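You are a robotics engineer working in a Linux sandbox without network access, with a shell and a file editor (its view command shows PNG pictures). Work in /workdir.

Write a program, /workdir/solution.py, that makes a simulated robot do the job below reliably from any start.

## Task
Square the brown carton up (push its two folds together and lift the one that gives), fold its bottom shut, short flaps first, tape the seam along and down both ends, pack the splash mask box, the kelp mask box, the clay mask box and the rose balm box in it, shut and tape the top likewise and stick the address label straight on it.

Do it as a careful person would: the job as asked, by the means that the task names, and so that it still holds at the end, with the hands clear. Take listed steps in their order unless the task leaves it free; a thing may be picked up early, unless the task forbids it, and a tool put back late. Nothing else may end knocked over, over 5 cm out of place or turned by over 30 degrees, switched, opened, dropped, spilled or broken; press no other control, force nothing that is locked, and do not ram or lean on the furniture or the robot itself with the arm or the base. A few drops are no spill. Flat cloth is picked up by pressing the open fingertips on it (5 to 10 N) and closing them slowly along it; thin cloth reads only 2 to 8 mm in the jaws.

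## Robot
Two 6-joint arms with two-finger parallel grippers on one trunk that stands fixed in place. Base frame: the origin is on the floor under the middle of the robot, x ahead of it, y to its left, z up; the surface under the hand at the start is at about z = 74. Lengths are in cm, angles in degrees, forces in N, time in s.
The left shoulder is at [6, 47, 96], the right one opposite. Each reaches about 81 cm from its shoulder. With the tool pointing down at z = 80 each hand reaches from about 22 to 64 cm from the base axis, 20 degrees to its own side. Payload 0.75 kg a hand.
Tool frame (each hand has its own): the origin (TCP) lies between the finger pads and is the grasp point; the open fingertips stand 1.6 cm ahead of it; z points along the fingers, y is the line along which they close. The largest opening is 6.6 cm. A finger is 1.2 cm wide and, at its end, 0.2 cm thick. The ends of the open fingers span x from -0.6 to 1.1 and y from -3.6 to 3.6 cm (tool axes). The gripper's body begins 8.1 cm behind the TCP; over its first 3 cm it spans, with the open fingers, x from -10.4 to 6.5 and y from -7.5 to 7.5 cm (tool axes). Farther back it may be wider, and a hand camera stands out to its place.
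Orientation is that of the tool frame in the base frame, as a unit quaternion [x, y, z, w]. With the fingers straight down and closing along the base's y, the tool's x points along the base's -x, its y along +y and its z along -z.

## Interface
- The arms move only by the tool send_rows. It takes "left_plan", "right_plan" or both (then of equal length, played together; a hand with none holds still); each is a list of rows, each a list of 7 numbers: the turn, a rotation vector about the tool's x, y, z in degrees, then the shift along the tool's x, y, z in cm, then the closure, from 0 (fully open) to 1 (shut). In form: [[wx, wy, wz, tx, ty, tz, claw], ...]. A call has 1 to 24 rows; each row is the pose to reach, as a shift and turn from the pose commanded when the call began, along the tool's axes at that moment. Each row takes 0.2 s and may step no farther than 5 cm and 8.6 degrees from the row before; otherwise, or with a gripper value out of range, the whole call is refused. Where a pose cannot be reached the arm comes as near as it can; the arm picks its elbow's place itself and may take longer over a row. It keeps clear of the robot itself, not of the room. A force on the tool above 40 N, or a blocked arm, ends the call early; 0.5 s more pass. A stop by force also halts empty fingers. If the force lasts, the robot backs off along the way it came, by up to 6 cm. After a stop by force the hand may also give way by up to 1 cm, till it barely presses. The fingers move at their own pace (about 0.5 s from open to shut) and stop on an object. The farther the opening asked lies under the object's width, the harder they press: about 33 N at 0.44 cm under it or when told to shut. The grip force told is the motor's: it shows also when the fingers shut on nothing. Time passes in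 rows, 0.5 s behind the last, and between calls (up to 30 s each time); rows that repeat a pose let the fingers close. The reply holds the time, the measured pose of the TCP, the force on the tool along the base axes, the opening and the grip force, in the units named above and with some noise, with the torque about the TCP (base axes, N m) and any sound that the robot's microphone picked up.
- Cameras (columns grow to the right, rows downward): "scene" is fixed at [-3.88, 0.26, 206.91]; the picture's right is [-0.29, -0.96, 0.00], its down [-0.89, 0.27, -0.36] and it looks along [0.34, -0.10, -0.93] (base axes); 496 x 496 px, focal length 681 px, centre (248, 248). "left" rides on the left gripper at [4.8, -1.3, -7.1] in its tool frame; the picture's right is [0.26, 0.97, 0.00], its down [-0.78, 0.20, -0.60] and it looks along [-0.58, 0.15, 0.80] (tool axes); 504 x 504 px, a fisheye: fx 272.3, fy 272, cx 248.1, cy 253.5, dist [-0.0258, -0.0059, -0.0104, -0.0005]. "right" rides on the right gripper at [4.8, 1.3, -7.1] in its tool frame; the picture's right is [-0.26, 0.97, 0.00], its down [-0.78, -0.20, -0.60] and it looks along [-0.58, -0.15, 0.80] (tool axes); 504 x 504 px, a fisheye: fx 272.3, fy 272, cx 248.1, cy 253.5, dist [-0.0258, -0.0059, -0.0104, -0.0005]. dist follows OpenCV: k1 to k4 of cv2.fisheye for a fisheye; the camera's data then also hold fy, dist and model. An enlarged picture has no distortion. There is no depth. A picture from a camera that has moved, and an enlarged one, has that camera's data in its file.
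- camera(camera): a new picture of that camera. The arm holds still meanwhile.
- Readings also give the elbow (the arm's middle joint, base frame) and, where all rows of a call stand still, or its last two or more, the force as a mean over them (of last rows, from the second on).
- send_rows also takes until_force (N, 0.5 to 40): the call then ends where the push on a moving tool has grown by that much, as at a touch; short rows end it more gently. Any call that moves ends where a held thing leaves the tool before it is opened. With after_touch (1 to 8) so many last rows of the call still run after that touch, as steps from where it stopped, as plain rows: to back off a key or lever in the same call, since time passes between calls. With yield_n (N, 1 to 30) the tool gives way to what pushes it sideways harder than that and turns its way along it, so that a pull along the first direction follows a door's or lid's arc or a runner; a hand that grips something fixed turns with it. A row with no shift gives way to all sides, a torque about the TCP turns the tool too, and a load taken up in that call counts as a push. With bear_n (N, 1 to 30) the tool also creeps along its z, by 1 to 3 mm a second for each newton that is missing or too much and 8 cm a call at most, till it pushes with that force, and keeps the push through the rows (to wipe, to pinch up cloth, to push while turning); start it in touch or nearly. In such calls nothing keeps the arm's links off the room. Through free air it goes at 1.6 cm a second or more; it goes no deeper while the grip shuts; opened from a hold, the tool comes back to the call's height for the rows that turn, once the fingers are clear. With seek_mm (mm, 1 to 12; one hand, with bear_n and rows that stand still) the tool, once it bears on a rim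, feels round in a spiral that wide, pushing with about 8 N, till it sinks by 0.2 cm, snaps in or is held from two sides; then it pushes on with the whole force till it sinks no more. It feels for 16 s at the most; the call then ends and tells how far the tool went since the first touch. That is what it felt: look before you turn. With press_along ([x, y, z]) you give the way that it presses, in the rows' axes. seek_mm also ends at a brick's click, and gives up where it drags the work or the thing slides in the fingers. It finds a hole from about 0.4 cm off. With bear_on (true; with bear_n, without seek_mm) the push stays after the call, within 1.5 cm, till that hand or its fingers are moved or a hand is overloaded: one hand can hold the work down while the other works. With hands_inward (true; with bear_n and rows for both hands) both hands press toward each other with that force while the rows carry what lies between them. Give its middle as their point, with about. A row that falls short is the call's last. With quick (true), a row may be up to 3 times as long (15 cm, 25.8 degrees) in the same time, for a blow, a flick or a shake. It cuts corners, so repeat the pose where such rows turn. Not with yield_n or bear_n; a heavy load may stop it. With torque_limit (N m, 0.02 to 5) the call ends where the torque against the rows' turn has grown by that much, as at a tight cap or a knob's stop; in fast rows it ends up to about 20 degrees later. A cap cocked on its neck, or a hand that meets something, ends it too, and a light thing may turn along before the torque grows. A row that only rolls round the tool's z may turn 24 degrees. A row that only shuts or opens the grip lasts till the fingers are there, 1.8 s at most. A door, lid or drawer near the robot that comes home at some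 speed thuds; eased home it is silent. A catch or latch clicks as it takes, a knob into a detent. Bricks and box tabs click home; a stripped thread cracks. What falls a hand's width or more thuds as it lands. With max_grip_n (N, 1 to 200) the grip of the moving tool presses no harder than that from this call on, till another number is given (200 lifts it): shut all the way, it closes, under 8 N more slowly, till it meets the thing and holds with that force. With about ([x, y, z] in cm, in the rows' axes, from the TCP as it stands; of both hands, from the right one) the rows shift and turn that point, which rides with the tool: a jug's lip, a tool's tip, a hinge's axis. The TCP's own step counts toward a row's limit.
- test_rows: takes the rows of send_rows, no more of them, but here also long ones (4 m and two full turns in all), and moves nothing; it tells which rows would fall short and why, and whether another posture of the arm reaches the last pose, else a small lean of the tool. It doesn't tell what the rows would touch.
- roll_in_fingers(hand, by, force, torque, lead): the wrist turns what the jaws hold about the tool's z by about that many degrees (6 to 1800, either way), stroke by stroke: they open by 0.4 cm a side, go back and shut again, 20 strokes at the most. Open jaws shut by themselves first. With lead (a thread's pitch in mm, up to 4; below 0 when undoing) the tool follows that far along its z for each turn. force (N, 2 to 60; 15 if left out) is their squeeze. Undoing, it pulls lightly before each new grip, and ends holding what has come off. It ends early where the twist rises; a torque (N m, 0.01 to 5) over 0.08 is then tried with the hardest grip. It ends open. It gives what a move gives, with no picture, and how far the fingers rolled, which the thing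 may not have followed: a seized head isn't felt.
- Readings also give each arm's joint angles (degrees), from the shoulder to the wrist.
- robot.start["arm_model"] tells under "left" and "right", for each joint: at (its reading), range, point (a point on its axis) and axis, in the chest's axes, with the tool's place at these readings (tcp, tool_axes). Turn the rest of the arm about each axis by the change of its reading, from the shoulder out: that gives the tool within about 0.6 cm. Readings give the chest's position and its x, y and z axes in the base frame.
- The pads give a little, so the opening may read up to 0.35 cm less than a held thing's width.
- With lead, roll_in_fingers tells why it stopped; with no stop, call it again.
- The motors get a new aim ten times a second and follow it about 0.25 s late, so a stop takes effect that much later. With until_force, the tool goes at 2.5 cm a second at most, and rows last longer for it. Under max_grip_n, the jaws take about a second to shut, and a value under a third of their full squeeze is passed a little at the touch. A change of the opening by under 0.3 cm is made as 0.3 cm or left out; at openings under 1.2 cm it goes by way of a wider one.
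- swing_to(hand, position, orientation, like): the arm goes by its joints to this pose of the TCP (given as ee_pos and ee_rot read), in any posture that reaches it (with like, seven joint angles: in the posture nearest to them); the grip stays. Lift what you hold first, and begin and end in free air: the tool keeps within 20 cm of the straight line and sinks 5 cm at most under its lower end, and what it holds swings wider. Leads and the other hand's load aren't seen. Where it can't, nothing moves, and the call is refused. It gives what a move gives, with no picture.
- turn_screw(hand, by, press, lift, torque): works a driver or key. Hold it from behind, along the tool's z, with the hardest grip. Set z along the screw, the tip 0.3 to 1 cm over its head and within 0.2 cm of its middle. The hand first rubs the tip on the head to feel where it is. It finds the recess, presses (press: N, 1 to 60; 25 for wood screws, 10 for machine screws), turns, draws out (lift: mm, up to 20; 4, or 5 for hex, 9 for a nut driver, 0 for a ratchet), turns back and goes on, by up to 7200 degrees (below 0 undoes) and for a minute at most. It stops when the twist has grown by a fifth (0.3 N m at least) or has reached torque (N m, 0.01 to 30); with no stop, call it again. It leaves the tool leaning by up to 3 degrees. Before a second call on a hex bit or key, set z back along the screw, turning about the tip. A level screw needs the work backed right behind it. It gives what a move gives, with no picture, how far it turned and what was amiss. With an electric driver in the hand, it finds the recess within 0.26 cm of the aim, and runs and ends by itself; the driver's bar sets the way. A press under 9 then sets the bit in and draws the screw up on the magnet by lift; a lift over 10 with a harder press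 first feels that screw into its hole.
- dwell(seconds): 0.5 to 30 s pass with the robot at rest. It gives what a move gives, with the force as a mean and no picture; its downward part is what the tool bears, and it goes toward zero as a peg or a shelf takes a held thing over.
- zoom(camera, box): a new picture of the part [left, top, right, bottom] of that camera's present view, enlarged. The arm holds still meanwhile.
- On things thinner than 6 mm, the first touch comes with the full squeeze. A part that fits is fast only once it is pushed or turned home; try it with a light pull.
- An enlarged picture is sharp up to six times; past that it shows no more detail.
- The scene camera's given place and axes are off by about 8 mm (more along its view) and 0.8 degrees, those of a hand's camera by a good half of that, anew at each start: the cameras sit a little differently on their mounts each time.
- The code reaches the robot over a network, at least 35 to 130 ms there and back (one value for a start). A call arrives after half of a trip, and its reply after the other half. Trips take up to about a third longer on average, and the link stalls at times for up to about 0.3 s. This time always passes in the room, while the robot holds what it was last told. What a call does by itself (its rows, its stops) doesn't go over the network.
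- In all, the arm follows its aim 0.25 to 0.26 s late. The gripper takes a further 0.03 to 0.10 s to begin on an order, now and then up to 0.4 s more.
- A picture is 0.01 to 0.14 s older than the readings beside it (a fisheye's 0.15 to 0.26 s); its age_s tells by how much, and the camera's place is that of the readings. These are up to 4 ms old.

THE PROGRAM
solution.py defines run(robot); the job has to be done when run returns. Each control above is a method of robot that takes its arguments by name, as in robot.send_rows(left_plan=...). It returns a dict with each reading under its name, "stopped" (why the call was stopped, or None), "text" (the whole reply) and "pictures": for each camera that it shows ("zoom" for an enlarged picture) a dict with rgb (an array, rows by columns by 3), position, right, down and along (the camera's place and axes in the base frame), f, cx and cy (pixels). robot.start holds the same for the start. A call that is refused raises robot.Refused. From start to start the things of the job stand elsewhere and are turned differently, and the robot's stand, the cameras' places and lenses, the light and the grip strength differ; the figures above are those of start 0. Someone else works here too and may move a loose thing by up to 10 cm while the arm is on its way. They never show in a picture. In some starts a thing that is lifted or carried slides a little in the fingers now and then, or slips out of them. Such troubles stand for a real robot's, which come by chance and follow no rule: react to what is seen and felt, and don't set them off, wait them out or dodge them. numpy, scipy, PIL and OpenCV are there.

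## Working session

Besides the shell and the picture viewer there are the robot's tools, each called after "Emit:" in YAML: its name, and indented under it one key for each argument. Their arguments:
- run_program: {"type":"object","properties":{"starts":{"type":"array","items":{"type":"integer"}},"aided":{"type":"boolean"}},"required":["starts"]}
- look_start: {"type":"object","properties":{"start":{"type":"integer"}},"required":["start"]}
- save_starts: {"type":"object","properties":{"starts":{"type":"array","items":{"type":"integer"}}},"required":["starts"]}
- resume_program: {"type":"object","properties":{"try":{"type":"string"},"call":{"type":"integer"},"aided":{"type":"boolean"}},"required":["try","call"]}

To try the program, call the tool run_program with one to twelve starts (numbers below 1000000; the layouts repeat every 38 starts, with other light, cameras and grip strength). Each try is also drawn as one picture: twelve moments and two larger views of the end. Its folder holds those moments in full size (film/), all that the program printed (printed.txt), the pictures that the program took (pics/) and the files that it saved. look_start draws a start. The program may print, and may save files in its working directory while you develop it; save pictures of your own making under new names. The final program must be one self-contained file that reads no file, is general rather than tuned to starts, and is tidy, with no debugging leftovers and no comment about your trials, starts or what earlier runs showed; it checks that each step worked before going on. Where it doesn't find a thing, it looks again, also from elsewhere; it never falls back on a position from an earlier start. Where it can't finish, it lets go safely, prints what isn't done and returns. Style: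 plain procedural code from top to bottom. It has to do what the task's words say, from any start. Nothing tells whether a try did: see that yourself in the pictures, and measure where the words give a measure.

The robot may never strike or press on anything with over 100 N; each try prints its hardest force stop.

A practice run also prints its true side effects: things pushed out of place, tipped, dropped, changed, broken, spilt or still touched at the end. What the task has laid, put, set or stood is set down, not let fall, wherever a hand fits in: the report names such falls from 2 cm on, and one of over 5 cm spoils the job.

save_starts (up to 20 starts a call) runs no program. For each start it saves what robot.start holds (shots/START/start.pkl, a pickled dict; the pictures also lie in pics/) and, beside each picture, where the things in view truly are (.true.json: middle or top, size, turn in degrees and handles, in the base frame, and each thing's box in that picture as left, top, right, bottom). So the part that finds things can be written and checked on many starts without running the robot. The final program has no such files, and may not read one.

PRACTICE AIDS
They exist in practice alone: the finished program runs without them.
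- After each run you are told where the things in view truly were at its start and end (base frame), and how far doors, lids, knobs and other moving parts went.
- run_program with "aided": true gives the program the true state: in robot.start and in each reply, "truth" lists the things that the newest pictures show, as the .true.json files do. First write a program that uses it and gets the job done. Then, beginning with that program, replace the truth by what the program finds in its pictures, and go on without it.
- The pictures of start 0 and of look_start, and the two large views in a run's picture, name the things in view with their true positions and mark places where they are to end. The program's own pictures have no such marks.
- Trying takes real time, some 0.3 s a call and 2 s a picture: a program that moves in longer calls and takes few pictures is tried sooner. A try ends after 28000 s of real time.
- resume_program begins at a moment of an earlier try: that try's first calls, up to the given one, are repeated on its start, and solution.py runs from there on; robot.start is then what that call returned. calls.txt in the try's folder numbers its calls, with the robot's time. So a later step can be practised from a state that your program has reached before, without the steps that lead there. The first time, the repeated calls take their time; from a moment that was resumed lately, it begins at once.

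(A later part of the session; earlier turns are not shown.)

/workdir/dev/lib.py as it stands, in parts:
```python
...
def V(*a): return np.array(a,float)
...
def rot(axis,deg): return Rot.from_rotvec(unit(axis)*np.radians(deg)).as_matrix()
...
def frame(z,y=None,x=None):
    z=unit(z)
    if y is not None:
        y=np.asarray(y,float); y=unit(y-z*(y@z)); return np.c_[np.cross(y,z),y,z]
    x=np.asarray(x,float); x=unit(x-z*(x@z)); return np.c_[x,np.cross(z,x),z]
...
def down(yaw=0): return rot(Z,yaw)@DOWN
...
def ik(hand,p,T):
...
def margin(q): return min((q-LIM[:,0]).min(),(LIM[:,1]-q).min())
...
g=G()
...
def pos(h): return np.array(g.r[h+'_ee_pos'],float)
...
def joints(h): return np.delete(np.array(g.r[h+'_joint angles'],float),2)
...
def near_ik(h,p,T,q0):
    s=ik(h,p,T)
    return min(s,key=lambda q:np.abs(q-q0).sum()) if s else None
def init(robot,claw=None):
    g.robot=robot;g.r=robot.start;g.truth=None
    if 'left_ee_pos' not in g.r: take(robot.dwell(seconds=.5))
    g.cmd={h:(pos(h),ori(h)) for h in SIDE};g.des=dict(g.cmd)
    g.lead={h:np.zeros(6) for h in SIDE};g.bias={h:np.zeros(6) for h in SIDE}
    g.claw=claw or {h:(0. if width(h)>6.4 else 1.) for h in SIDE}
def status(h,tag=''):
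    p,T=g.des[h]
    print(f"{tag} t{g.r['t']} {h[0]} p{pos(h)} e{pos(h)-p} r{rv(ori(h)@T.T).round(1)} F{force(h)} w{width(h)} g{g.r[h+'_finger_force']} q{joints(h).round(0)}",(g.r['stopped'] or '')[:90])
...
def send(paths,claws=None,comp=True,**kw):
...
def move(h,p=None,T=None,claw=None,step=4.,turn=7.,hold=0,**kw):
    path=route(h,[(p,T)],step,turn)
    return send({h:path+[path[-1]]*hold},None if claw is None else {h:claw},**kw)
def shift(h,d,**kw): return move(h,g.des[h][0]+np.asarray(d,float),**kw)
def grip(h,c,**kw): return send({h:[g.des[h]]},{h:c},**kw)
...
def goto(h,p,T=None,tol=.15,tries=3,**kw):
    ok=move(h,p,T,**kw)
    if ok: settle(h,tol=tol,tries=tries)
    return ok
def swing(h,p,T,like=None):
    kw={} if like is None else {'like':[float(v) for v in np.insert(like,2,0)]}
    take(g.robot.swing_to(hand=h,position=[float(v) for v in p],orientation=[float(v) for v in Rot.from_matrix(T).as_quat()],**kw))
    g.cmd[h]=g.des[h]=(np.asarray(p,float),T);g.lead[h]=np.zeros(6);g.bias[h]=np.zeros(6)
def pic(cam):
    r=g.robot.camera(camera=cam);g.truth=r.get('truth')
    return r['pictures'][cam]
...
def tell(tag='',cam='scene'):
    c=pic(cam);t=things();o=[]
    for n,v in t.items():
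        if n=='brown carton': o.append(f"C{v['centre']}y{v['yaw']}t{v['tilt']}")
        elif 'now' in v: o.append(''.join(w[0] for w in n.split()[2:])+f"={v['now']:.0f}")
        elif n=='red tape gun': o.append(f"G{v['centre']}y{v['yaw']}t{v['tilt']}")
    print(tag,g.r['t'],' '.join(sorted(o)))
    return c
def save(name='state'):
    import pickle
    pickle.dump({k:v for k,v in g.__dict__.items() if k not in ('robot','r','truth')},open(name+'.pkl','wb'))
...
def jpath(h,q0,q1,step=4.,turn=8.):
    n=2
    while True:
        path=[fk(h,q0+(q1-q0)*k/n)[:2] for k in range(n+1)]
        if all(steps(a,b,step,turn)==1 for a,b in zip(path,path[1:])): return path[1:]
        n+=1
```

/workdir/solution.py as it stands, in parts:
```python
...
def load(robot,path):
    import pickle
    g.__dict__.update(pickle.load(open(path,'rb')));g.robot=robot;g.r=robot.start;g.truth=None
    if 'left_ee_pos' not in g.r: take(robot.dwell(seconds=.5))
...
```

Emit:
run_program:
  starts: [24]
  aided: true

```text
start 24: the program ran to its end; ended at 20 s after 23 calls; force stops 0; side effects: order carton left is still touched; picture: runs/018_start24/film.png
truly, at the start (base frame, cm): brown carton middle [46.2, -3.3, 74.2], turned -90.0 degrees; splash mask box middle [47.6, 17.2, 76.3], turned 78.0 degrees; brown carton inside top [41.2, -3.3, 81.8], turned -90.0 degrees; kelp mask box middle [65.0, 14.0, 75.8], turned 129.0 degrees; clay mask box middle [46.6, 33.3, 76.3], turned -170.0 degrees; rose balm box middle [32.3, 23.3, 75.6], turned 86.0 degrees; address label middle [57.7, 27.8, 81.5], turned -90.0 degrees; brown carton front bottom flap middle [36.8, -3.3, 74.2], turned to 0.0 degrees (shut 90.0, open 0.0); brown carton back bottom flap middle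 [36.8, -18.2, 75.1], turned to 0.0 degrees (shut 90.0, open 0.0); brown carton left bottom flap middle [37.2, 0.3, 74.8], turned to 0.0 degrees (shut 90.0, open 0.0); brown carton back wall middle [46.2, -18.2, 75.1], turned to 178.0 degrees (shut 90.0, open 0.0); brown carton left wall middle [46.2, 0.3, 74.8], turned to 2.0 degrees (shut 90.0, open 0.0); label feeder middle [60.3, 27.7, 77.7], turned -90.0 degrees; small pink bowl middle [38.2, 51.7, 75.8], turned -90.0 degrees; brown carton front top flap middle [55.6, -3.3, 74.2], turned to 0.0 degrees (shut 90.0, open 0.0); brown carton left top flap middle [55.2, 0.3, 74.8], turned to 0.0 degrees (shut 90.0, open 0.0)
truly, at the end (base frame, cm): brown carton middle [47.3, -3.0, 74.2], turned -85.0 degrees; splash mask box middle [47.6, 17.2, 76.3], turned 78.0 degrees; brown carton inside top [42.4, -3.4, 81.8], turned -85.0 degrees; kelp mask box middle [65.0, 14.0, 75.8], turned 129.0 degrees; clay mask box middle [46.6, 33.3, 76.3], turned -170.0 degrees; rose balm box middle [32.3, 23.3, 75.6], turned 86.0 degrees; address label middle [57.7, 27.8, 81.5], turned -90.0 degrees; brown carton left wall middle [47.0, 0.5, 74.8], turned to 2.0 degrees (shut 90.0, open 0.0); brown carton left bottom flap middle [38.1, -0.2, 74.8], turned to 0.0 degrees (shut 90.0, open 0.0); brown carton back bottom flap middle [39.2, -18.7, 75.1], turned to -0.5 degrees (shut 90.0, open 0.0); brown carton front bottom flap middle [38.0, -3.7, 74.2], turned to 0.1 degrees (shut 90.0, open 0.0); brown carton left top flap middle [56.0, 1.3, 74.8], turned to 0.0 degrees (shut 90.0, open 0.0); brown carton front top flap middle [56.7, -2.2, 74.2], turned to -0.0 degrees (shut 90.0, open 0.0); brown carton back wall middle [48.5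, -17.9, 75.1], turned to 178.0 degrees (shut 90.0, open 0.0); brown carton back top flap middle [57.9, -17.1, 75.1], turned to 0.0 degrees (shut 90.0, open 0.0); label feeder middle [60.3, 27.7, 77.7], turned -90.0 degrees
truly, parts that move: brown carton front bottom flap turns from 90 (shut) to 0 (open) degrees: 0 at the start, 0 to 0.1 on the way, 0.1 at the end; brown carton back bottom flap turns from 90 (shut) to 0 (open) degrees: 0 at the start, -3.7 to 0.5 on the way, -0.5 at the end; brown carton left bottom flap turns from 90 (shut) to 0 (open) degrees: 0 at the start, 0 to 0 on the way, 0 at the end; brown carton back wall turns from 90 (shut) to 0 (open) degrees: 178 at the start, 178 to 178 on the way, 178 at the end; brown carton left wall turns from 90 (shut) to 0 (open) degrees: 2 at the start, 2 to 2 on the way, 2 at the end; brown carton front top flap turns from 90 (shut) to 0 (open) degrees: 0 at the start, 0 to 0 on the way, -0 at the end; brown carton left top flap turns from 90 (shut) to 0 (open) degrees: 0 at the start, 0 to 0 on the way, 0 at the end; brown carton back top flap turns from 90 (shut) to 0 (open) degrees: 0 at the start, 0 to 0 on the way, 0 at the end
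 t8.3 l p[44.79 -0.07 77.  ] e[ 0.79 -0.87  2.8 ] r[-2.5 -1.2  0.5] F[-3.5  6.1 22. ] w6.59 g0.0 q[ 45.  53.  66.  27.  43. 118.] 
 8.3 C[46.3, -3.4, 74.2]y-90.0t0 bbf=0 btf=0 bw=178 fbf=0 ftf=0 lbf=0 ltf=0 lw=2
 t10.5 r p[ 31.66 -13.94  76.08] e[ 0.07  0.06 -0.07] r[-0.1 -0.2 -0. ] F[-0.1  0.   1.5] w0.0 g22.4 q[ 58.  30. 111. -24.  33. -12.] 
 t12.4 r p[ 33.58 -14.22  76.02] e[-0.81 -0.22 -0.13] r[-1.2  0.7  0.1] F[-10.2  -8.9   8.8] w0.0 g22.9 q[ 56.  32. 108. -22.  35. -17.] 
 12.4 C[47.0, -3.1, 74.2]y-87.0t0 bbf=0 btf=0 bw=178 fbf=0 ftf=-0 lbf=0 ltf=0 lw=2
 t13.9 r p[ 33.91 -14.33  76.59] e[-0.78 -0.33 -0.6 ] r[-1.   1.1 -0.2] F[-5.  -2.8 -2.3] w0.0 g22.8 q[ 55.  31. 108. -21.  36. -18.] 
 13.9 C[47.2, -3.0, 74.2]y-86.0t0 bbf=-4 btf=0 bw=178 fbf=0 ftf=-0 lbf=0 ltf=0 lw=2
 t15.3 r p[ 34.95 -13.91  78.3 ] e[-0.03  0.09 -0.  ] r[-0.   0.3 -0.3] F[-0.1 -0.9 -1.5] w0.0 g23.6 q[ 54.  30. 106. -20.  37. -20.] 
 15.3 C[47.3, -3.0, 74.2]y-85.0t0 bbf=-0 btf=0 bw=178 fbf=0 ftf=-0 lbf=0 ltf=0 lw=2
 t16.7 r p[ 35.55 -13.97  79.39] e[0.08 0.03 0.04] r[ 0.1  0.1 -0.2] F[ 0.  -0.4 -0.7] w0.0 g23.2 q[ 54.  28. 106. -19.  39. -22.] 
 16.7 C[47.3, -3.0, 74.2]y-85.0t0 bbf=-0 btf=0 bw=178 fbf=0 ftf=-0 lbf=0 ltf=0 lw=2
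 t18.0 r p[ 36.19 -14.    80.28] e[ 0.06  0.   -0.01] r[ 0.1  0.1 -0.2] F[-0.2  0.3 -0.2] w0.0 g23.0 q[ 53.  28. 105. -18.  40. -24.] 
 18.0 C[47.3, -3.0, 74.2]y-85.0t0 bbf=-0 btf=0 bw=178 fbf=0 ftf=-0 lbf=0 ltf=0 lw=2
 19.5 C[47.3, -3.0, 74.2]y-85.0t0 bbf=-0 btf=0 bw=178 fbf=0 ftf=-0 lbf=0 ltf=0 lw=2
```

```bash
cd /workdir; ls; ls runs | tail -5; wc dev/*; cat dev/lib.py
```

```text
__pycache__
dev
pics
runs
shots
solution.py
start0
view
014_start17
015_start17
016_start17
017_start17
018_start24
   19    56   944 dev/hand.py
   18    44   770 dev/kin.py
    4    39   225 dev/last.sh
  210   659 10345 dev/lib.py
   22    59  1134 dev/maps.py
    3    17   119 dev/mk.sh
   10    34   478 dev/mont.py
   20    62   817 dev/mont0.py
  306   970 14832 total
import time
import numpy as np
import cv2
from scipy.spatial.transform import Rotation as Rot
np.set_printoptions(precision=2,suppress=True,linewidth=170)
SIDE={'left':1,'right':-1}
LIM=np.array([[-175,175],[-104,70],[2,178],[-175,175],[-105,126],[-175,175]],float)
X,Y,Z=np.eye(3)
def V(*a): return np.array(a,float)
def unit(v): v=np.asarray(v,float); return v/np.linalg.norm(v)
def rot(axis,deg): return Rot.from_rotvec(unit(axis)*np.radians(deg)).as_matrix()
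def rv(M): return np.degrees(Rot.from_matrix(M).as_rotvec())
def from_rv(v): return Rot.from_rotvec(np.radians(v)).as_matrix()
def frame(z,y=None,x=None):
    z=unit(z)
    if y is not None:
        y=np.asarray(y,float); y=unit(y-z*(y@z)); return np.c_[np.cross(y,z),y,z]
    x=np.asarray(x,float); x=unit(x-z*(x@z)); return np.c_[x,np.cross(z,x),z]
DOWN=frame(-Z,y=Y)
def down(yaw=0): return rot(Z,yaw)@DOWN
def fk(hand,q):
    s=-SIDE[hand]
    R1=rot(Z,s*q[0]);R2=R1@rot(Y,q[1]);e=V(6,47*SIDE[hand],96)+R2@V(5.95,0,30)
    R3=R2@rot(Y,q[2]);w=e+R3@V(0,0,30)
    T=R3@rot(Z,s*q[3])@rot(Y,q[4])@rot(Z,s*q[5])
    return w+T@V(0,0,20),T,e,w
def ik(hand,p,T):
    s=-SIDE[hand];w=np.asarray(p)-20*T[:,2]-V(6,47*SIDE[hand],96)
    a=np.hypot(5.95,30);b=30.;d=np.linalg.norm(w)
    if d>a+b or d<3: return []
    off=np.degrees(np.arctan2(5.95,30))
    el=np.degrees(np.arccos((d*d-a*a-b*b)/(2*a*b)))
    q2=np.degrees(np.arctan2(np.hypot(w[0],w[1]),w[2]))-np.degrees(np.arccos((a*a+d*d-b*b)/(2*a*d)))-off
    q3=el+off;q1=s*np.degrees(np.arctan2(w[1],w[0]))
    M=(rot(Z,s*q1)@rot(Y,q2+q3)).T@T
    out=[]
    for f in (1,-1):
        q5=f*np.degrees(np.arccos(np.clip(M[2,2],-1,1)))
        q4=s*np.degrees(np.arctan2(f*M[1,2],f*M[0,2]));q6=s*np.degrees(np.arctan2(f*M[2,1],-f*M[2,0]))
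        out.append(V(q1,q2,q3,q4,q5,q6))
    return out
def margin(q): return min((q-LIM[:,0]).min(),(LIM[:,1]-q).min())
class G: pass
g=G()
def take(r):
    g.r=r
    return r
def pos(h): return np.array(g.r[h+'_ee_pos'],float)
def ori(h): return Rot.from_quat(g.r[h+'_ee_rot']).as_matrix()
def joints(h): return np.delete(np.array(g.r[h+'_joint angles'],float),2)
def force(h): return np.array(g.r[h+'_contact_force'],float)
def width(h): return g.r[h+'_width']
FRIC=V(.33,.68,.52,.25,.25,.35)
def near_ik(h,p,T,q0):
    s=ik(h,p,T)
    return min(s,key=lambda q:np.abs(q-q0).sum()) if s else None
def init(robot,claw=None):
    g.robot=robot;g.r=robot.start;g.truth=None
    if 'left_ee_pos' not in g.r: take(robot.dwell(seconds=.5))
    g.cmd={h:(pos(h),ori(h)) for h in SIDE};g.des=dict(g.cmd)
    g.lead={h:np.zeros(6) for h in SIDE};g.bias={h:np.zeros(6) for h in SIDE}
    g.claw=claw or {h:(0. if width(h)>6.4 else 1.) for h in SIDE}
def status(h,tag=''):
    p,T=g.des[h]
    print(f"{tag} t{g.r['t']} {h[0]} p{pos(h)} e{pos(h)-p} r{rv(ori(h)@T.T).round(1)} F{force(h)} w{width(h)} g{g.r[h+'_finger_force']} q{joints(h).round(0)}",(g.r['stopped'] or '')[:90])
def interp(a,b,n):
    d=rv(b[1]@a[1].T)
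    return [(a[0]+(b[0]-a[0])*k/n,from_rv(d*k/n)@a[1]) for k in range(1,n+1)]
def steps(a,b,step,turn):
    return max(1,int(np.ceil(max(np.linalg.norm(b[0]-a[0])/step,np.linalg.norm(rv(b[1]@a[1].T))/turn)-1e-6)))
def with_lead(h,path,comp=True):
    q=near_ik(h,*g.des[h],joints(h));q=joints(h) if q is None else q
    lead=g.lead[h];out=[]
    for p,T in path:
        qn=near_ik(h,p,T,q)
        if qn is None: print('UNREACHABLE',h,p);out.append(((p,T),lead));continue
        if comp: lead=np.clip(lead+3*(qn-q),-FRIC,FRIC)
        q=qn;out.append((fk(h,q+lead+g.bias[h])[:2],lead))
    return out
def send(paths,claws=None,comp=True,**kw):
    n=max(len(v) for v in paths.values());rows={}
    for h,path in paths.items():
        path=path+[path[-1]]*(n-len(path))
        cl=(claws or {}).get(h,g.claw[h])
        cl=list(cl)+[cl[-1]]*(n-len(cl)) if hasattr(cl,'__len__') else [cl]*n
        rows[h]=[(d,c,l,k) for d,(c,l),k in zip(path,with_lead(h,path,comp),cl)]
    i=0;prev={h:(g.des[h],g.cmd[h],g.lead[h],g.claw[h]) for h in paths};full={h:[] for h in paths}
    for i in range(n):
        m=max(steps(prev[h][1],rows[h][i][1],4.9,8.5) for h in paths)
        for h in paths:
            r=rows[h][i]
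            full[h]+=[(d,c,r[2],r[3]) for d,c in zip(interp(prev[h][0],r[0],m),interp(prev[h][1],r[1],m))];prev[h]=r
    n=len(full[h])
    for i in range(0,n,24):
        plans={}
        for h in paths:
            p0,T0=g.cmd[h]
            plans[h+'_plan']=[[*map(float,rv(T0.T@T)),*map(float,T0.T@(p-p0)),float(c)] for _,(p,T),_,c in full[h][i:i+24]]
        take(g.robot.send_rows(**plans,**kw))
        for h in paths:
            part=full[h][i:i+24];start=g.cmd[h]
            g.des[h],g.cmd[h],g.lead[h],g.claw[h]=part[-1]
            if g.r['stopped']:
                fine=[c for a,b in zip([start]+[r[1] for r in part],[r[1] for r in part]) for c in [a]+interp(a,b,10)]
                g.cmd[h]=min(fine,key=lambda c:np.linalg.norm(c[0]-pos(h))+.1*np.linalg.norm(rv(c[1]@ori(h).T)))
                if np.linalg.norm(g.cmd[h][0]-pos(h))>1.5: g.cmd[h]=(pos(h),g.cmd[h][1])
                g.des[h]=(pos(h),min((r[0] for r in part),key=lambda c:np.linalg.norm(rv(c[1]@ori(h).T)))[1]);g.lead[h]=np.zeros(6)
        if g.r['stopped']: return False
    return True
def route(h,wps,step=4.,turn=7.):
    a=g.des[h];path=[]
    for p,T in wps:
        b=(a[0] if p is None else np.asarray(p,float),a[1] if T is None else T)
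        path+=interp(a,b,steps(a,b,step,turn));a=b
    return path
def move(h,p=None,T=None,claw=None,step=4.,turn=7.,hold=0,**kw):
    path=route(h,[(p,T)],step,turn)
    return send({h:path+[path[-1]]*hold},None if claw is None else {h:claw},**kw)
def shift(h,d,**kw): return move(h,g.des[h][0]+np.asarray(d,float),**kw)
def grip(h,c,**kw): return send({h:[g.des[h]]},{h:c},**kw)
def settle(*hands,tol=.15,tries=3):
    for _ in range(tries):
        todo={}
        for h in hands:
            p,T=g.des[h]
            if np.linalg.norm(pos(h)-p)<tol and np.linalg.norm(rv(ori(h)@T.T))<.8: continue
            q=near_ik(h,p,T,joints(h));qm=near_ik(h,pos(h),ori(h),joints(h))
            if q is None or qm is None: continue
            e=np.clip(q-qm,-3,3);act=np.abs(e)>.08
            same=act&(e*g.lead[h]>0)&(np.abs(g.lead[h])>.8*FRIC)
            g.bias[h]=g.bias[h]+np.where(same,.9*e,0)
            g.lead[h]=np.where(act&~same,FRIC*np.sign(e),g.lead[h]);todo[h]=[g.des[h]]
        if not todo: return
        send(todo)
def goto(h,p,T=None,tol=.15,tries=3,**kw):
    ok=move(h,p,T,**kw)
    if ok: settle(h,tol=tol,tries=tries)
    return ok
def swing(h,p,T,like=None):
    kw={} if like is None else {'like':[float(v) for v in np.insert(like,2,0)]}
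    take(g.robot.swing_to(hand=h,position=[float(v) for v in p],orientation=[float(v) for v in Rot.from_matrix(T).as_quat()],**kw))
    g.cmd[h]=g.des[h]=(np.asarray(p,float),T);g.lead[h]=np.zeros(6);g.bias[h]=np.zeros(6)
def pic(cam):
    r=g.robot.camera(camera=cam);g.truth=r.get('truth')
    return r['pictures'][cam]
def zoom(cam,box):
    r=g.robot.zoom(camera=cam,box=[int(round(v)) for v in box]);g.truth=r.get('truth')
    return r['pictures']['zoom']
def camR(c): return np.c_[c['right'],c['down'],c['along']]
def project(c,P):
    q=(np.asarray(P,float)-c['position'])@camR(c)
    if c.get('model')=='fisheye':
        r=np.hypot(q[...,0],q[...,1])+1e-9;t=np.arctan2(r,q[...,2]);k=c['dist']
        s=t*(1+k[0]*t**2+k[1]*t**4+k[2]*t**6+k[3]*t**8)/r
        return np.stack([c['cx']+c['f']*s*q[...,0],c['cy']+c['fy']*s*q[...,1]],-1)
    return np.stack([c['cx']+c['f']*q[...,0]/q[...,2],c['cy']+c.get('fy',c['f'])*q[...,1]/q[...,2]],-1)
def rays(c,uv):
    uv=np.asarray(uv,float);x=(uv[...,0]-c['cx'])/c['f'];y=(uv[...,1]-c['cy'])/c.get('fy',c['f'])
    if c.get('model')=='fisheye':
        d=np.hypot(x,y)+1e-9;t=d.copy();k=c['dist']
        for _ in range(12): t=np.minimum(d/(1+k[0]*t**2+k[1]*t**4+k[2]*t**6+k[3]*t**8),1.4)
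        q=np.stack([x/d*np.sin(t),y/d*np.sin(t),np.cos(t)],-1)
    else:
        q=np.stack([x,y,np.ones_like(x)],-1);q/=np.linalg.norm(q,axis=-1,keepdims=True)
    return q@camR(c).T
def onplane(c,uv,z):
    d=rays(c,uv);return c['position']+d*((z-c['position'][2])/d[...,2])[...,None]
def zoom_at(c,cam,P,half):
    u=project(c,P);s=half*c['f']/np.linalg.norm(np.asarray(P)-c['position']);n=c['rgb'].shape[0]
    s=min(s,n/2-1);u=np.clip(u,s,n-s)
    return zoom(cam,[u[0]-s,u[1]-s,u[0]+s,u[1]+s])
def things(tr=None):
    tr=tr or g.truth or g.r.get('truth') or []
    return {t['name']:t for t in tr}
def cam_pose(h,eye,target,up):
    """tool pose that puts the hand camera at eye looking at target"""
    s=SIDE[h];C=np.c_[unit([.26*s,.97,0]),unit([-.78,.2*s,-.6]),unit([-.58,.15*s,.8])]
    a=unit(np.asarray(target,float)-eye);d=unit(-np.asarray(up,float)+a*(a@up))
    U,_,Vt=np.linalg.svd(np.c_[np.cross(d,a),d,a]@C.T);T=U@Vt
    return np.asarray(eye)-T@V(4.8,-1.3*s,-7.1),T
def both(wl,wr,step=4.,turn=7.,claws=None,hold=0,**kw):
    a={h:g.des[h] for h in SIDE};paths={h:[] for h in SIDE}
    for l,r in zip(wl,wr):
        b={h:(a[h][0] if w[0] is None else np.asarray(w[0],float),a[h][1] if w[1] is None else w[1]) for h,w in (('left',l),('right',r))}
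        n=max(steps(a[h],b[h],step,turn) for h in SIDE)
        for h in SIDE: paths[h]+=interp(a[h],b[h],n)
        a=b
    for h in SIDE: paths[h]+=[paths[h][-1]]*hold
    return send(paths,claws,**kw)
def tell(tag='',cam='scene'):
    c=pic(cam);t=things();o=[]
    for n,v in t.items():
        if n=='brown carton': o.append(f"C{v['centre']}y{v['yaw']}t{v['tilt']}")
        elif 'now' in v: o.append(''.join(w[0] for w in n.split()[2:])+f"={v['now']:.0f}")
        elif n=='red tape gun': o.append(f"G{v['centre']}y{v['yaw']}t{v['tilt']}")
    print(tag,g.r['t'],' '.join(sorted(o)))
    return c
def save(name='state'):
    import pickle
    pickle.dump({k:v for k,v in g.__dict__.items() if k not in ('robot','r','truth')},open(name+'.pkl','wb'))
def load(robot,path):
    import pickle
    g.__dict__.update(pickle.load(open(path,'rb')));g.robot=robot;g.r=robot.start;g.truth=None
    if 'left_ee_pos' not in g.r: take(robot.dwell(seconds=.5))
def jpath(h,q0,q1,step=4.,turn=8.):
    n=2
    while True:
        path=[fk(h,q0+(q1-q0)*k/n)[:2] for k in range(n+1)]
        if all(steps(a,b,step,turn)==1 for a,b in zip(path,path[1:])): return path[1:]
        n+=1
```

View /workdir/start0/pics/000_scene.png

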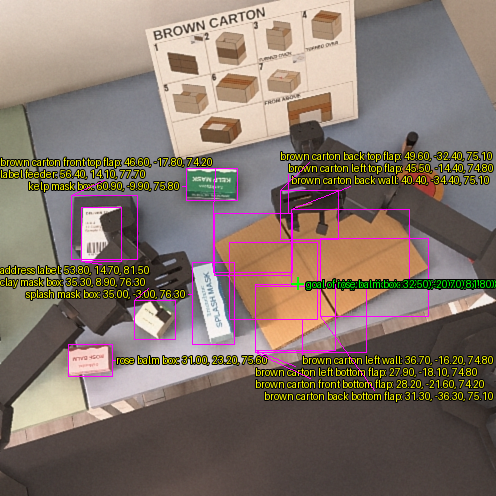

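```bash
cd /workdir; ls view | head -50; ls runs; ls runs/001*/pics | head -30; cat solution.py | tail -60; cat shots/17/pics/000_scene.true.json | python3 -c "
import json,sys
for t in json.load(sys.stdin)['things']: print(t)"
```

```text
a.png
m0.png
m1.png
m2.png
m3.png
m4.png
top0.png
top1.png
002_start1
004_start0
005_start0
006_start17
007_start17
008_start17
009_start17
010_start17
011_start17
012_start17
013_start17
014_start17
015_start17
016_start17
017_start17
018_start24
def onplane(c,uv,z):
    d=rays(c,uv);return c['position']+d*((z-c['position'][2])/d[...,2])[...,None]
def zoom_at(c,cam,P,half):
    u=project(c,P);s=half*c['f']/np.linalg.norm(np.asarray(P)-c['position']);n=c['rgb'].shape[0]
    s=min(s,n/2-1);u=np.clip(u,s,n-s)
    return zoom(cam,[u[0]-s,u[1]-s,u[0]+s,u[1]+s])
def things(tr=None):
    tr=tr or g.truth or g.r.get('truth') or []
    return {t['name']:t for t in tr}
def cam_pose(h,eye,target,up):
    """tool pose that puts the hand camera at eye looking at target"""
    s=SIDE[h];C=np.c_[unit([.26*s,.97,0]),unit([-.78,.2*s,-.6]),unit([-.58,.15*s,.8])]
    a=unit(np.asarray(target,float)-eye);d=unit(-np.asarray(up,float)+a*(a@up))
    U,_,Vt=np.linalg.svd(np.c_[np.cross(d,a),d,a]@C.T);T=U@Vt
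    return np.asarray(eye)-T@V(4.8,-1.3*s,-7.1),T
def both(wl,wr,step=4.,turn=7.,claws=None,hold=0,**kw):
    a={h:g.des[h] for h in SIDE};paths={h:[] for h in SIDE}
    for l,r in zip(wl,wr):
        b={h:(a[h][0] if w[0] is None else np.asarray(w[0],float),a[h][1] if w[1] is None else w[1]) for h,w in (('left',l),('right',r))}
        n=max(steps(a[h],b[h],step,turn) for h in SIDE)
        for h in SIDE: paths[h]+=interp(a[h],b[h],n)
        a=b
    for h in SIDE: paths[h]+=[paths[h][-1]]*hold
    return send(paths,claws,**kw)
def tell(tag='',cam='scene'):
    c=pic(cam);t=things();o=[]
    for n,v in t.items():
        if n=='brown carton': o.append(f"C{v['centre']}y{v['yaw']}t{v['tilt']}")
        elif 'now' in v: o.append(''.join(w[0] for w in n.split()[2:])+f"={v['now']:.0f}")
        elif n=='red tape gun': o.append(f"G{v['centre']}y{v['yaw']}t{v['tilt']}")
    print(tag,g.r['t'],' '.join(sorted(o)))
    return c
def save(name='state'):
    import pickle
    pickle.dump({k:v for k,v in g.__dict__.items() if k not in ('robot','r','truth')},open(name+'.pkl','wb'))
def load(robot,path):
    import pickle
    g.__dict__.update(pickle.load(open(path,'rb')));g.robot=robot;g.r=robot.start;g.truth=None
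    if 'left_ee_pos' not in g.r: take(robot.dwell(seconds=.5))
def jpath(h,q0,q1,step=4.,turn=8.):
    n=2
    while True:
        path=[fk(h,q0+(q1-q0)*k/n)[:2] for k in range(n+1)]
        if all(steps(a,b,step,turn)==1 for a,b in zip(path,path[1:])): return path[1:]
        n+=1
def run(robot):
    init(robot)
    TL=rot(X,-25)@down(90);TR=rot(Y,-15)@down(90)
    tip=lambda p,T:np.asarray(p)-T[:,2]*1.6
    y=-14
    both([(V(45,0,90),TL),(V(45,0,78),TL)],[(V(32,y,90),TR),(tip(V(32,y,75.8),TR),TR)],claws={'left':0,'right':1})
    settle('left','right')
    move('left',V(44,.8,74.2),step=1);status('left');tell()
    goto('right',tip(V(32,y,74.6),TR),step=.5);status('right')
    move('right',tip(V(34.8,y,74.6),TR),step=.5);status('right');tell();pic('right')
    for a in (10,20,30,40):
        move('right',tip(V(41.6-6.6*np.cos(np.radians(a)),y,74.5+6.6*np.sin(np.radians(a))),TR),step=.5);status('right');tell()
    pic('right')
    shift('right',V(-3,0,0),step=1);tell();pic('right')
    save()
{'name': 'brown carton', 'centre': [41.2, -8.3, 74.2], 'size': [22.0, 11.1, 0.4], 'yaw': -90.0, 'tilt': 0, 'foot_top_z': [74.0, 74.3]}
{'name': 'splash mask box', 'centre': [35.7, 9.8, 76.3], 'size': [15.0, 4.7, 4.7], 'yaw': 0.0, 'tilt': 0, 'foot_top_z': [74.0, 78.7], 'box': [165, 271, 211, 362]}
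{'name': 'brown carton inside', 'top': [36.2, -8.3, 81.8], 'size': [20.8, 13.8], 'yaw': -90.0}
{'name': 'kelp mask box', 'centre': [58.6, 9.8, 75.8], 'size': [10.5, 5.5, 3.6], 'yaw': -82.0, 'tilt': 0, 'foot_top_z': [74.0, 77.6], 'box': [130, 172, 195, 223]}
{'name': 'clay mask box', 'centre': [42.7, 16.5, 76.3], 'size': [5.6, 5.6, 4.6], 'yaw': -96.0, 'tilt': 0, 'foot_top_z': [74.0, 78.6], 'box': [124, 268, 162, 306]}
{'name': 'rose balm box', 'centre': [41.0, 25.3, 75.6], 'size': [7.8, 4.8, 3.2], 'yaw': -36.0, 'tilt': 0, 'foot_top_z': [74.0, 77.2], 'box': [76, 289, 109, 334]}
{'name': 'address label', 'centre': [52.7, 22.8, 81.5], 'size': [7.6, 11.4, 0.0], 'yaw': -90.0, 'tilt': 0, 'foot_top_z': [81.4, 81.6], 'box': [65, 200, 119, 267]}
{'name': 'brown carton back wall', 'centre': [41.2, -23.2, 75.1], 'moves': 'turns', 'axis': [-1.0, 0.0, 0.0], 'pivot': [41.2, -34.2, 74.9], 'now': 178.0, 'shut_open': [90.0, 0.0], 'box': [292, 221, 424, 291]}
{'name': 'brown carton back bottom flap', 'centre': [31.8, -23.2, 75.1], 'handles': [[28.8, -26.8, 75.1]], 'moves': 'turns', 'axis': [0.0, -1.0, 0.0], 'pivot': [35.6, -23.2, 75.1], 'now': 0.0, 'shut_open': [90.0, 0.0], 'box': [310, 264, 435, 331]}
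{'name': 'brown carton front bottom flap', 'centre': [31.8, -8.3, 74.2], 'handles': [[28.8, -4.7, 74.2]], 'moves': 'turns', 'axis': [0.0, 1.0, 0.0], 'pivot': [35.6, -8.3, 74.2], 'now': 0.0, 'shut_open': [90.0, 0.0], 'box': [238, 291, 354, 351]}
{'name': 'brown carton back top flap', 'centre': [50.6, -23.2, 75.1], 'handles': [[53.6, -23.2, 75.1]], 'moves': 'turns', 'axis': [0.0, 1.0, 0.0], 'pivot': [46.8, -23.2, 75.1], 'now': 0.0, 'shut_open': [90.0, 0.0], 'box': [284, 179, 354, 232]}
{'name': 'brown carton left wall', 'centre': [41.2, -4.7, 74.8], 'moves': 'turns', 'axis': [-1.0, 0.0, 0.0], 'pivot': [41.2, -12.2, 74.9], 'now': 2.0, 'shut_open': [90.0, 0.0], 'box': [214, 234, 307, 308]}
{'name': 'brown carton left bottom flap', 'centre': [32.2, -4.7, 74.8], 'handles': [[29.2, -7.1, 74.9]], 'moves': 'turns', 'axis': [0.0, -1.0, 0.03], 'pivot': [36.0, -4.7, 74.8], 'now': 0.0, 'shut_open': [90.0, 0.0], 'box': [228, 289, 316, 348]}
{'name': 'brown carton front top flap', 'centre': [50.6, -8.3, 74.2], 'handles': [[53.6, -8.3, 74.2]], 'moves': 'turns', 'axis': [0.0, -1.0, 0.0], 'pivot': [46.8, -8.3, 74.2], 'now': 0.0, 'shut_open': [90.0, 0.0], 'box': [207, 195, 294, 234]}
{'name': 'brown carton left top flap', 'centre': [50.2, -4.7, 74.8], 'handles': [[53.2, -4.7, 74.8]], 'moves': 'turns', 'axis': [0.0, 1.0, -0.03], 'pivot': [46.4, -4.7, 74.8], 'now': 0.0, 'shut_open': [90.0, 0.0], 'box': [207, 197, 292, 253]}
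{'name': 'label feeder', 'centre': [55.3, 22.7, 77.7], 'size': [12.0, 11.8, 7.5], 'yaw': -90.0, 'tilt': 0, 'foot_top_z': [74.0, 81.5], 'box': [51, 184, 136, 264]}ls: cannot access 'runs/001*/pics': No such file or directory
```

```bash
cd /workdir; ls runs/002_start1 runs/002_start1/pics runs/004_start0/pics; cat dev/last.sh dev/mont.py dev/mk.sh; cat dev/hand.py
```

```text
runs/002_start1:
pics

runs/002_start1/pics:
000_left.json
000_left.png
000_right.json
000_right.png
000_scene.json
000_scene.png

runs/004_start0/pics:
000_left.json
000_left.png
000_right.json
000_right.png
000_scene.json
000_scene.png
001_zoom.json
001_zoom.png
002_zoom.json
002_zoom.png
003_zoom.json
003_zoom.png
004_zoom.json
004_zoom.png
005_zoom.json
005_zoom.png
007_right.json
007_right.png
#!/bin/bash
# montage of the last N pictures of the newest run
cd /workdir; r=${3:-$(ls -d runs/* | sort | tail -1)}
ls $r/pics/*.png | tail -n $1 | xargs python3 dev/mont.py view/a.png ${2:-3}; echo $r; tail -1 $r/calls.txt
import sys
from PIL import Image,ImageDraw
out=sys.argv[1]; cols=int(sys.argv[2]); fs=sys.argv[3:]
ims=[Image.open(f).convert('RGB') for f in fs]
w=max(i.width for i in ims);h=max(i.height for i in ims)
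W=Image.new('RGB',(w*cols,h*((len(ims)+cols-1)//cols)))
for k,(i,f) in enumerate(zip(ims,fs)):
    d=ImageDraw.Draw(i); d.rectangle([0,0,110,14],fill=(0,0,0)); d.text((3,2),f.split('/')[-1],fill=(255,255,0))
    W.paste(i,((k%cols)*w,(k//cols)*h))
W.save(out); print(W.size)
#!/bin/bash
# usage: mk.sh < experiment
cd /workdir; cat dev/lib.py - > solution.py; python3 -m py_compile solution.py
import sys,glob;sys.path.insert(0,'/workdir/dev')
from lib import *
import pickle
from PIL import Image
out=pickle.load(open(sorted(glob.glob('runs/*/hand.pkl'))[-1],'rb'))
ims=[];k=24
for i,(c,p,T) in enumerate(out):
    a=T[:,1] if i<2 else T[:,0]
    zs=4-np.arange(30*k)/k;ys=-14+np.arange(28*k)/k
    P=p+zs[:,None,None]*T[:,2]+ys[None,:,None]*a
    u=project(c,P).astype(np.float32)
    im=cv2.remap(c['rgb'],u[...,0]-.5,u[...,1]-.5,cv2.INTER_LINEAR)
    im=(255*(im/255.)**.6).astype(np.uint8)
    for z in range(-24,4,2):
        cv2.line(im,(0,(4-z)*k),(28*k,(4-z)*k),(255,0,0) if z==0 else (255,255,0),1) if z%4==0 else 0;cv2.putText(im,str(z),(0,(4-z)*k),0,.45,(255,0,0))
    for y in range(-12,14,2):
        cv2.line(im,((y+14)*k,0),((y+14)*k,30*k),(255,0,0) if y==0 else (255,255,0),1) if y%4==0 else 0;cv2.putText(im,str(y),((y+14)*k,12),0,.45,(255,0,0))
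    ims.append(im)
Image.fromarray(np.hstack(ims[:3])).save('view/a.png')
```

```bash
cd /workdir; python3 dev/mont.py view/a.png 3 runs/004_start0/pics/00[1-5]_zoom.png runs/004_start0/pics/007_right.png
```

```text
(1512, 1008)
```

View /workdir/view/a.png

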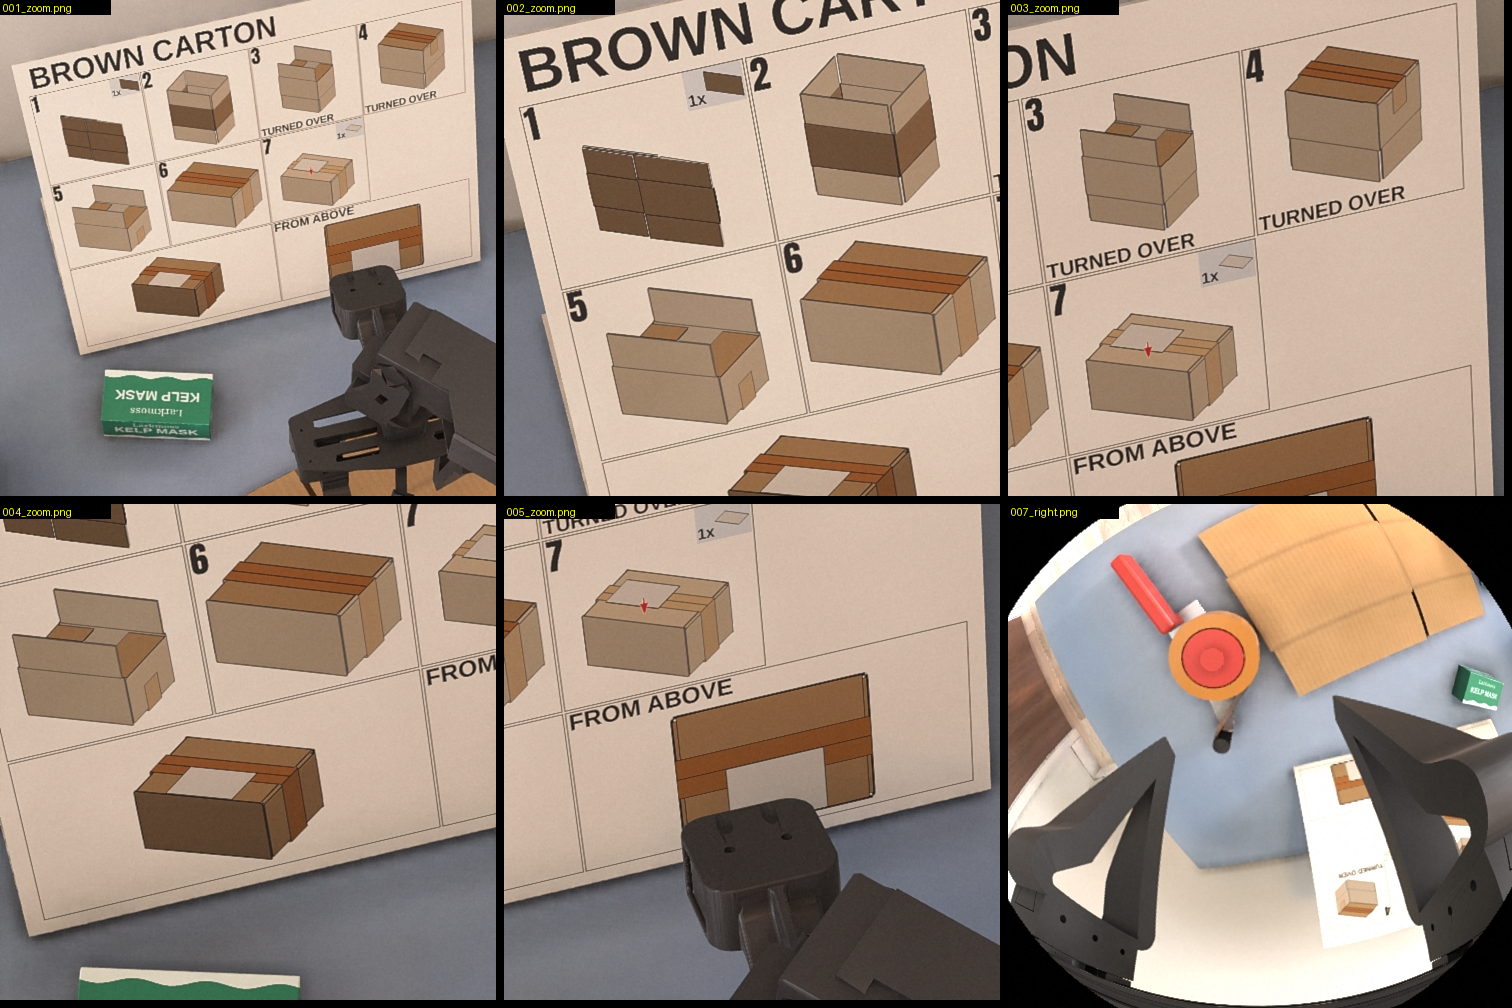

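```bash
cd /workdir; cat >> dev/lib.py <<'E'
def azel(az,pitch): return V(np.cos(np.radians(az))*np.cos(np.radians(pitch)),np.sin(np.radians(az))*np.cos(np.radians(pitch)),-np.sin(np.radians(pitch)))
def best(h,p,Ts):
    """of several equivalent orientations the one nearest in joint space"""
    o=[(np.abs(q-joints(h)).sum()+(1e4 if margin(q)<3 else 0)+(300 if abs(q[4])<15 else 0),i,q) for i,T in enumerate(Ts) for q in ik(h,p,T)]
    _,i,q=min(o,key=lambda a:a[0]);return Ts[i],q
FLIP=rot(Z,180)
def jmove(h,p,T,claw=None):
    q=best(h,p,[T])[1];q0=near_ik(h,*g.des[h],joints(h))
    if q[4]*q0[4]>0 and min(abs(q[4]),abs(q0[4]))>12: send({h:jpath(h,q0,q)},None if claw is None else {h:claw})
    else:
        if claw is not None: grip(h,claw)
        swing(h,p,T,q)
def touch(h,d,f=6,step=.4):
    ok=shift(h,d,step=step,until_force=f);return not ok
E
dev/mk.sh <<'E'
def run(robot):
    init(robot)
    # left: lower open finger as a shovel
    z=azel(-45,38);T=frame(z,y=-Z)
    ledge=V(28.5,-9.5,74)
    TL,q=best('left',ledge+V(-4,4,12),[T,T@FLIP]);print(q)
    s=np.sign(-TL[2,1]);off=TL@V(.25,3.5*s,1.6)
    p=ledge+V(-2.5,0,0)
    jmove('left',p-off+V(0,0,10),TL);status('left')
    goto('left',p-off+V(0,0,1.5));status('left')
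    touch('left',V(0,0,-3));status('left','touch');z0=pos('left')[2];print('table tip z',z0+off[2])
    goto('left',V(*(p-off)[:2],z0+.8),step=.5,tol=.08);status('left');tell();pic('left')
    goto('left',V(*(ledge+V(1.2,0,0)-off)[:2],z0+.75),step=.5,tol=.1);status('left');tell();pic('left')
    touch('left',V(0,0,-2),7);status('left','pin');print('rel',pos('left')[2]-z0)
    shift('left',V(0,0,-.6),step=.3);status('left','pin');tell();pic('left')
    # right
    TR=rot(X,25)@down(0)
    tip=lambda p:np.asarray(p)-TR[:,2]*1.6
    move('right',tip(V(37,-36.5,90)),TR,claw=1);goto('right',tip(V(37,-36,76)));status('right')
    touch('right',V(0,0,-3));status('right');zr=pos('right')[2]
    goto('right',V(*tip(V(37,-36,0))[:2],zr+.3),step=.4);pic('right')
    save()
E
```

```text
(no output)
```

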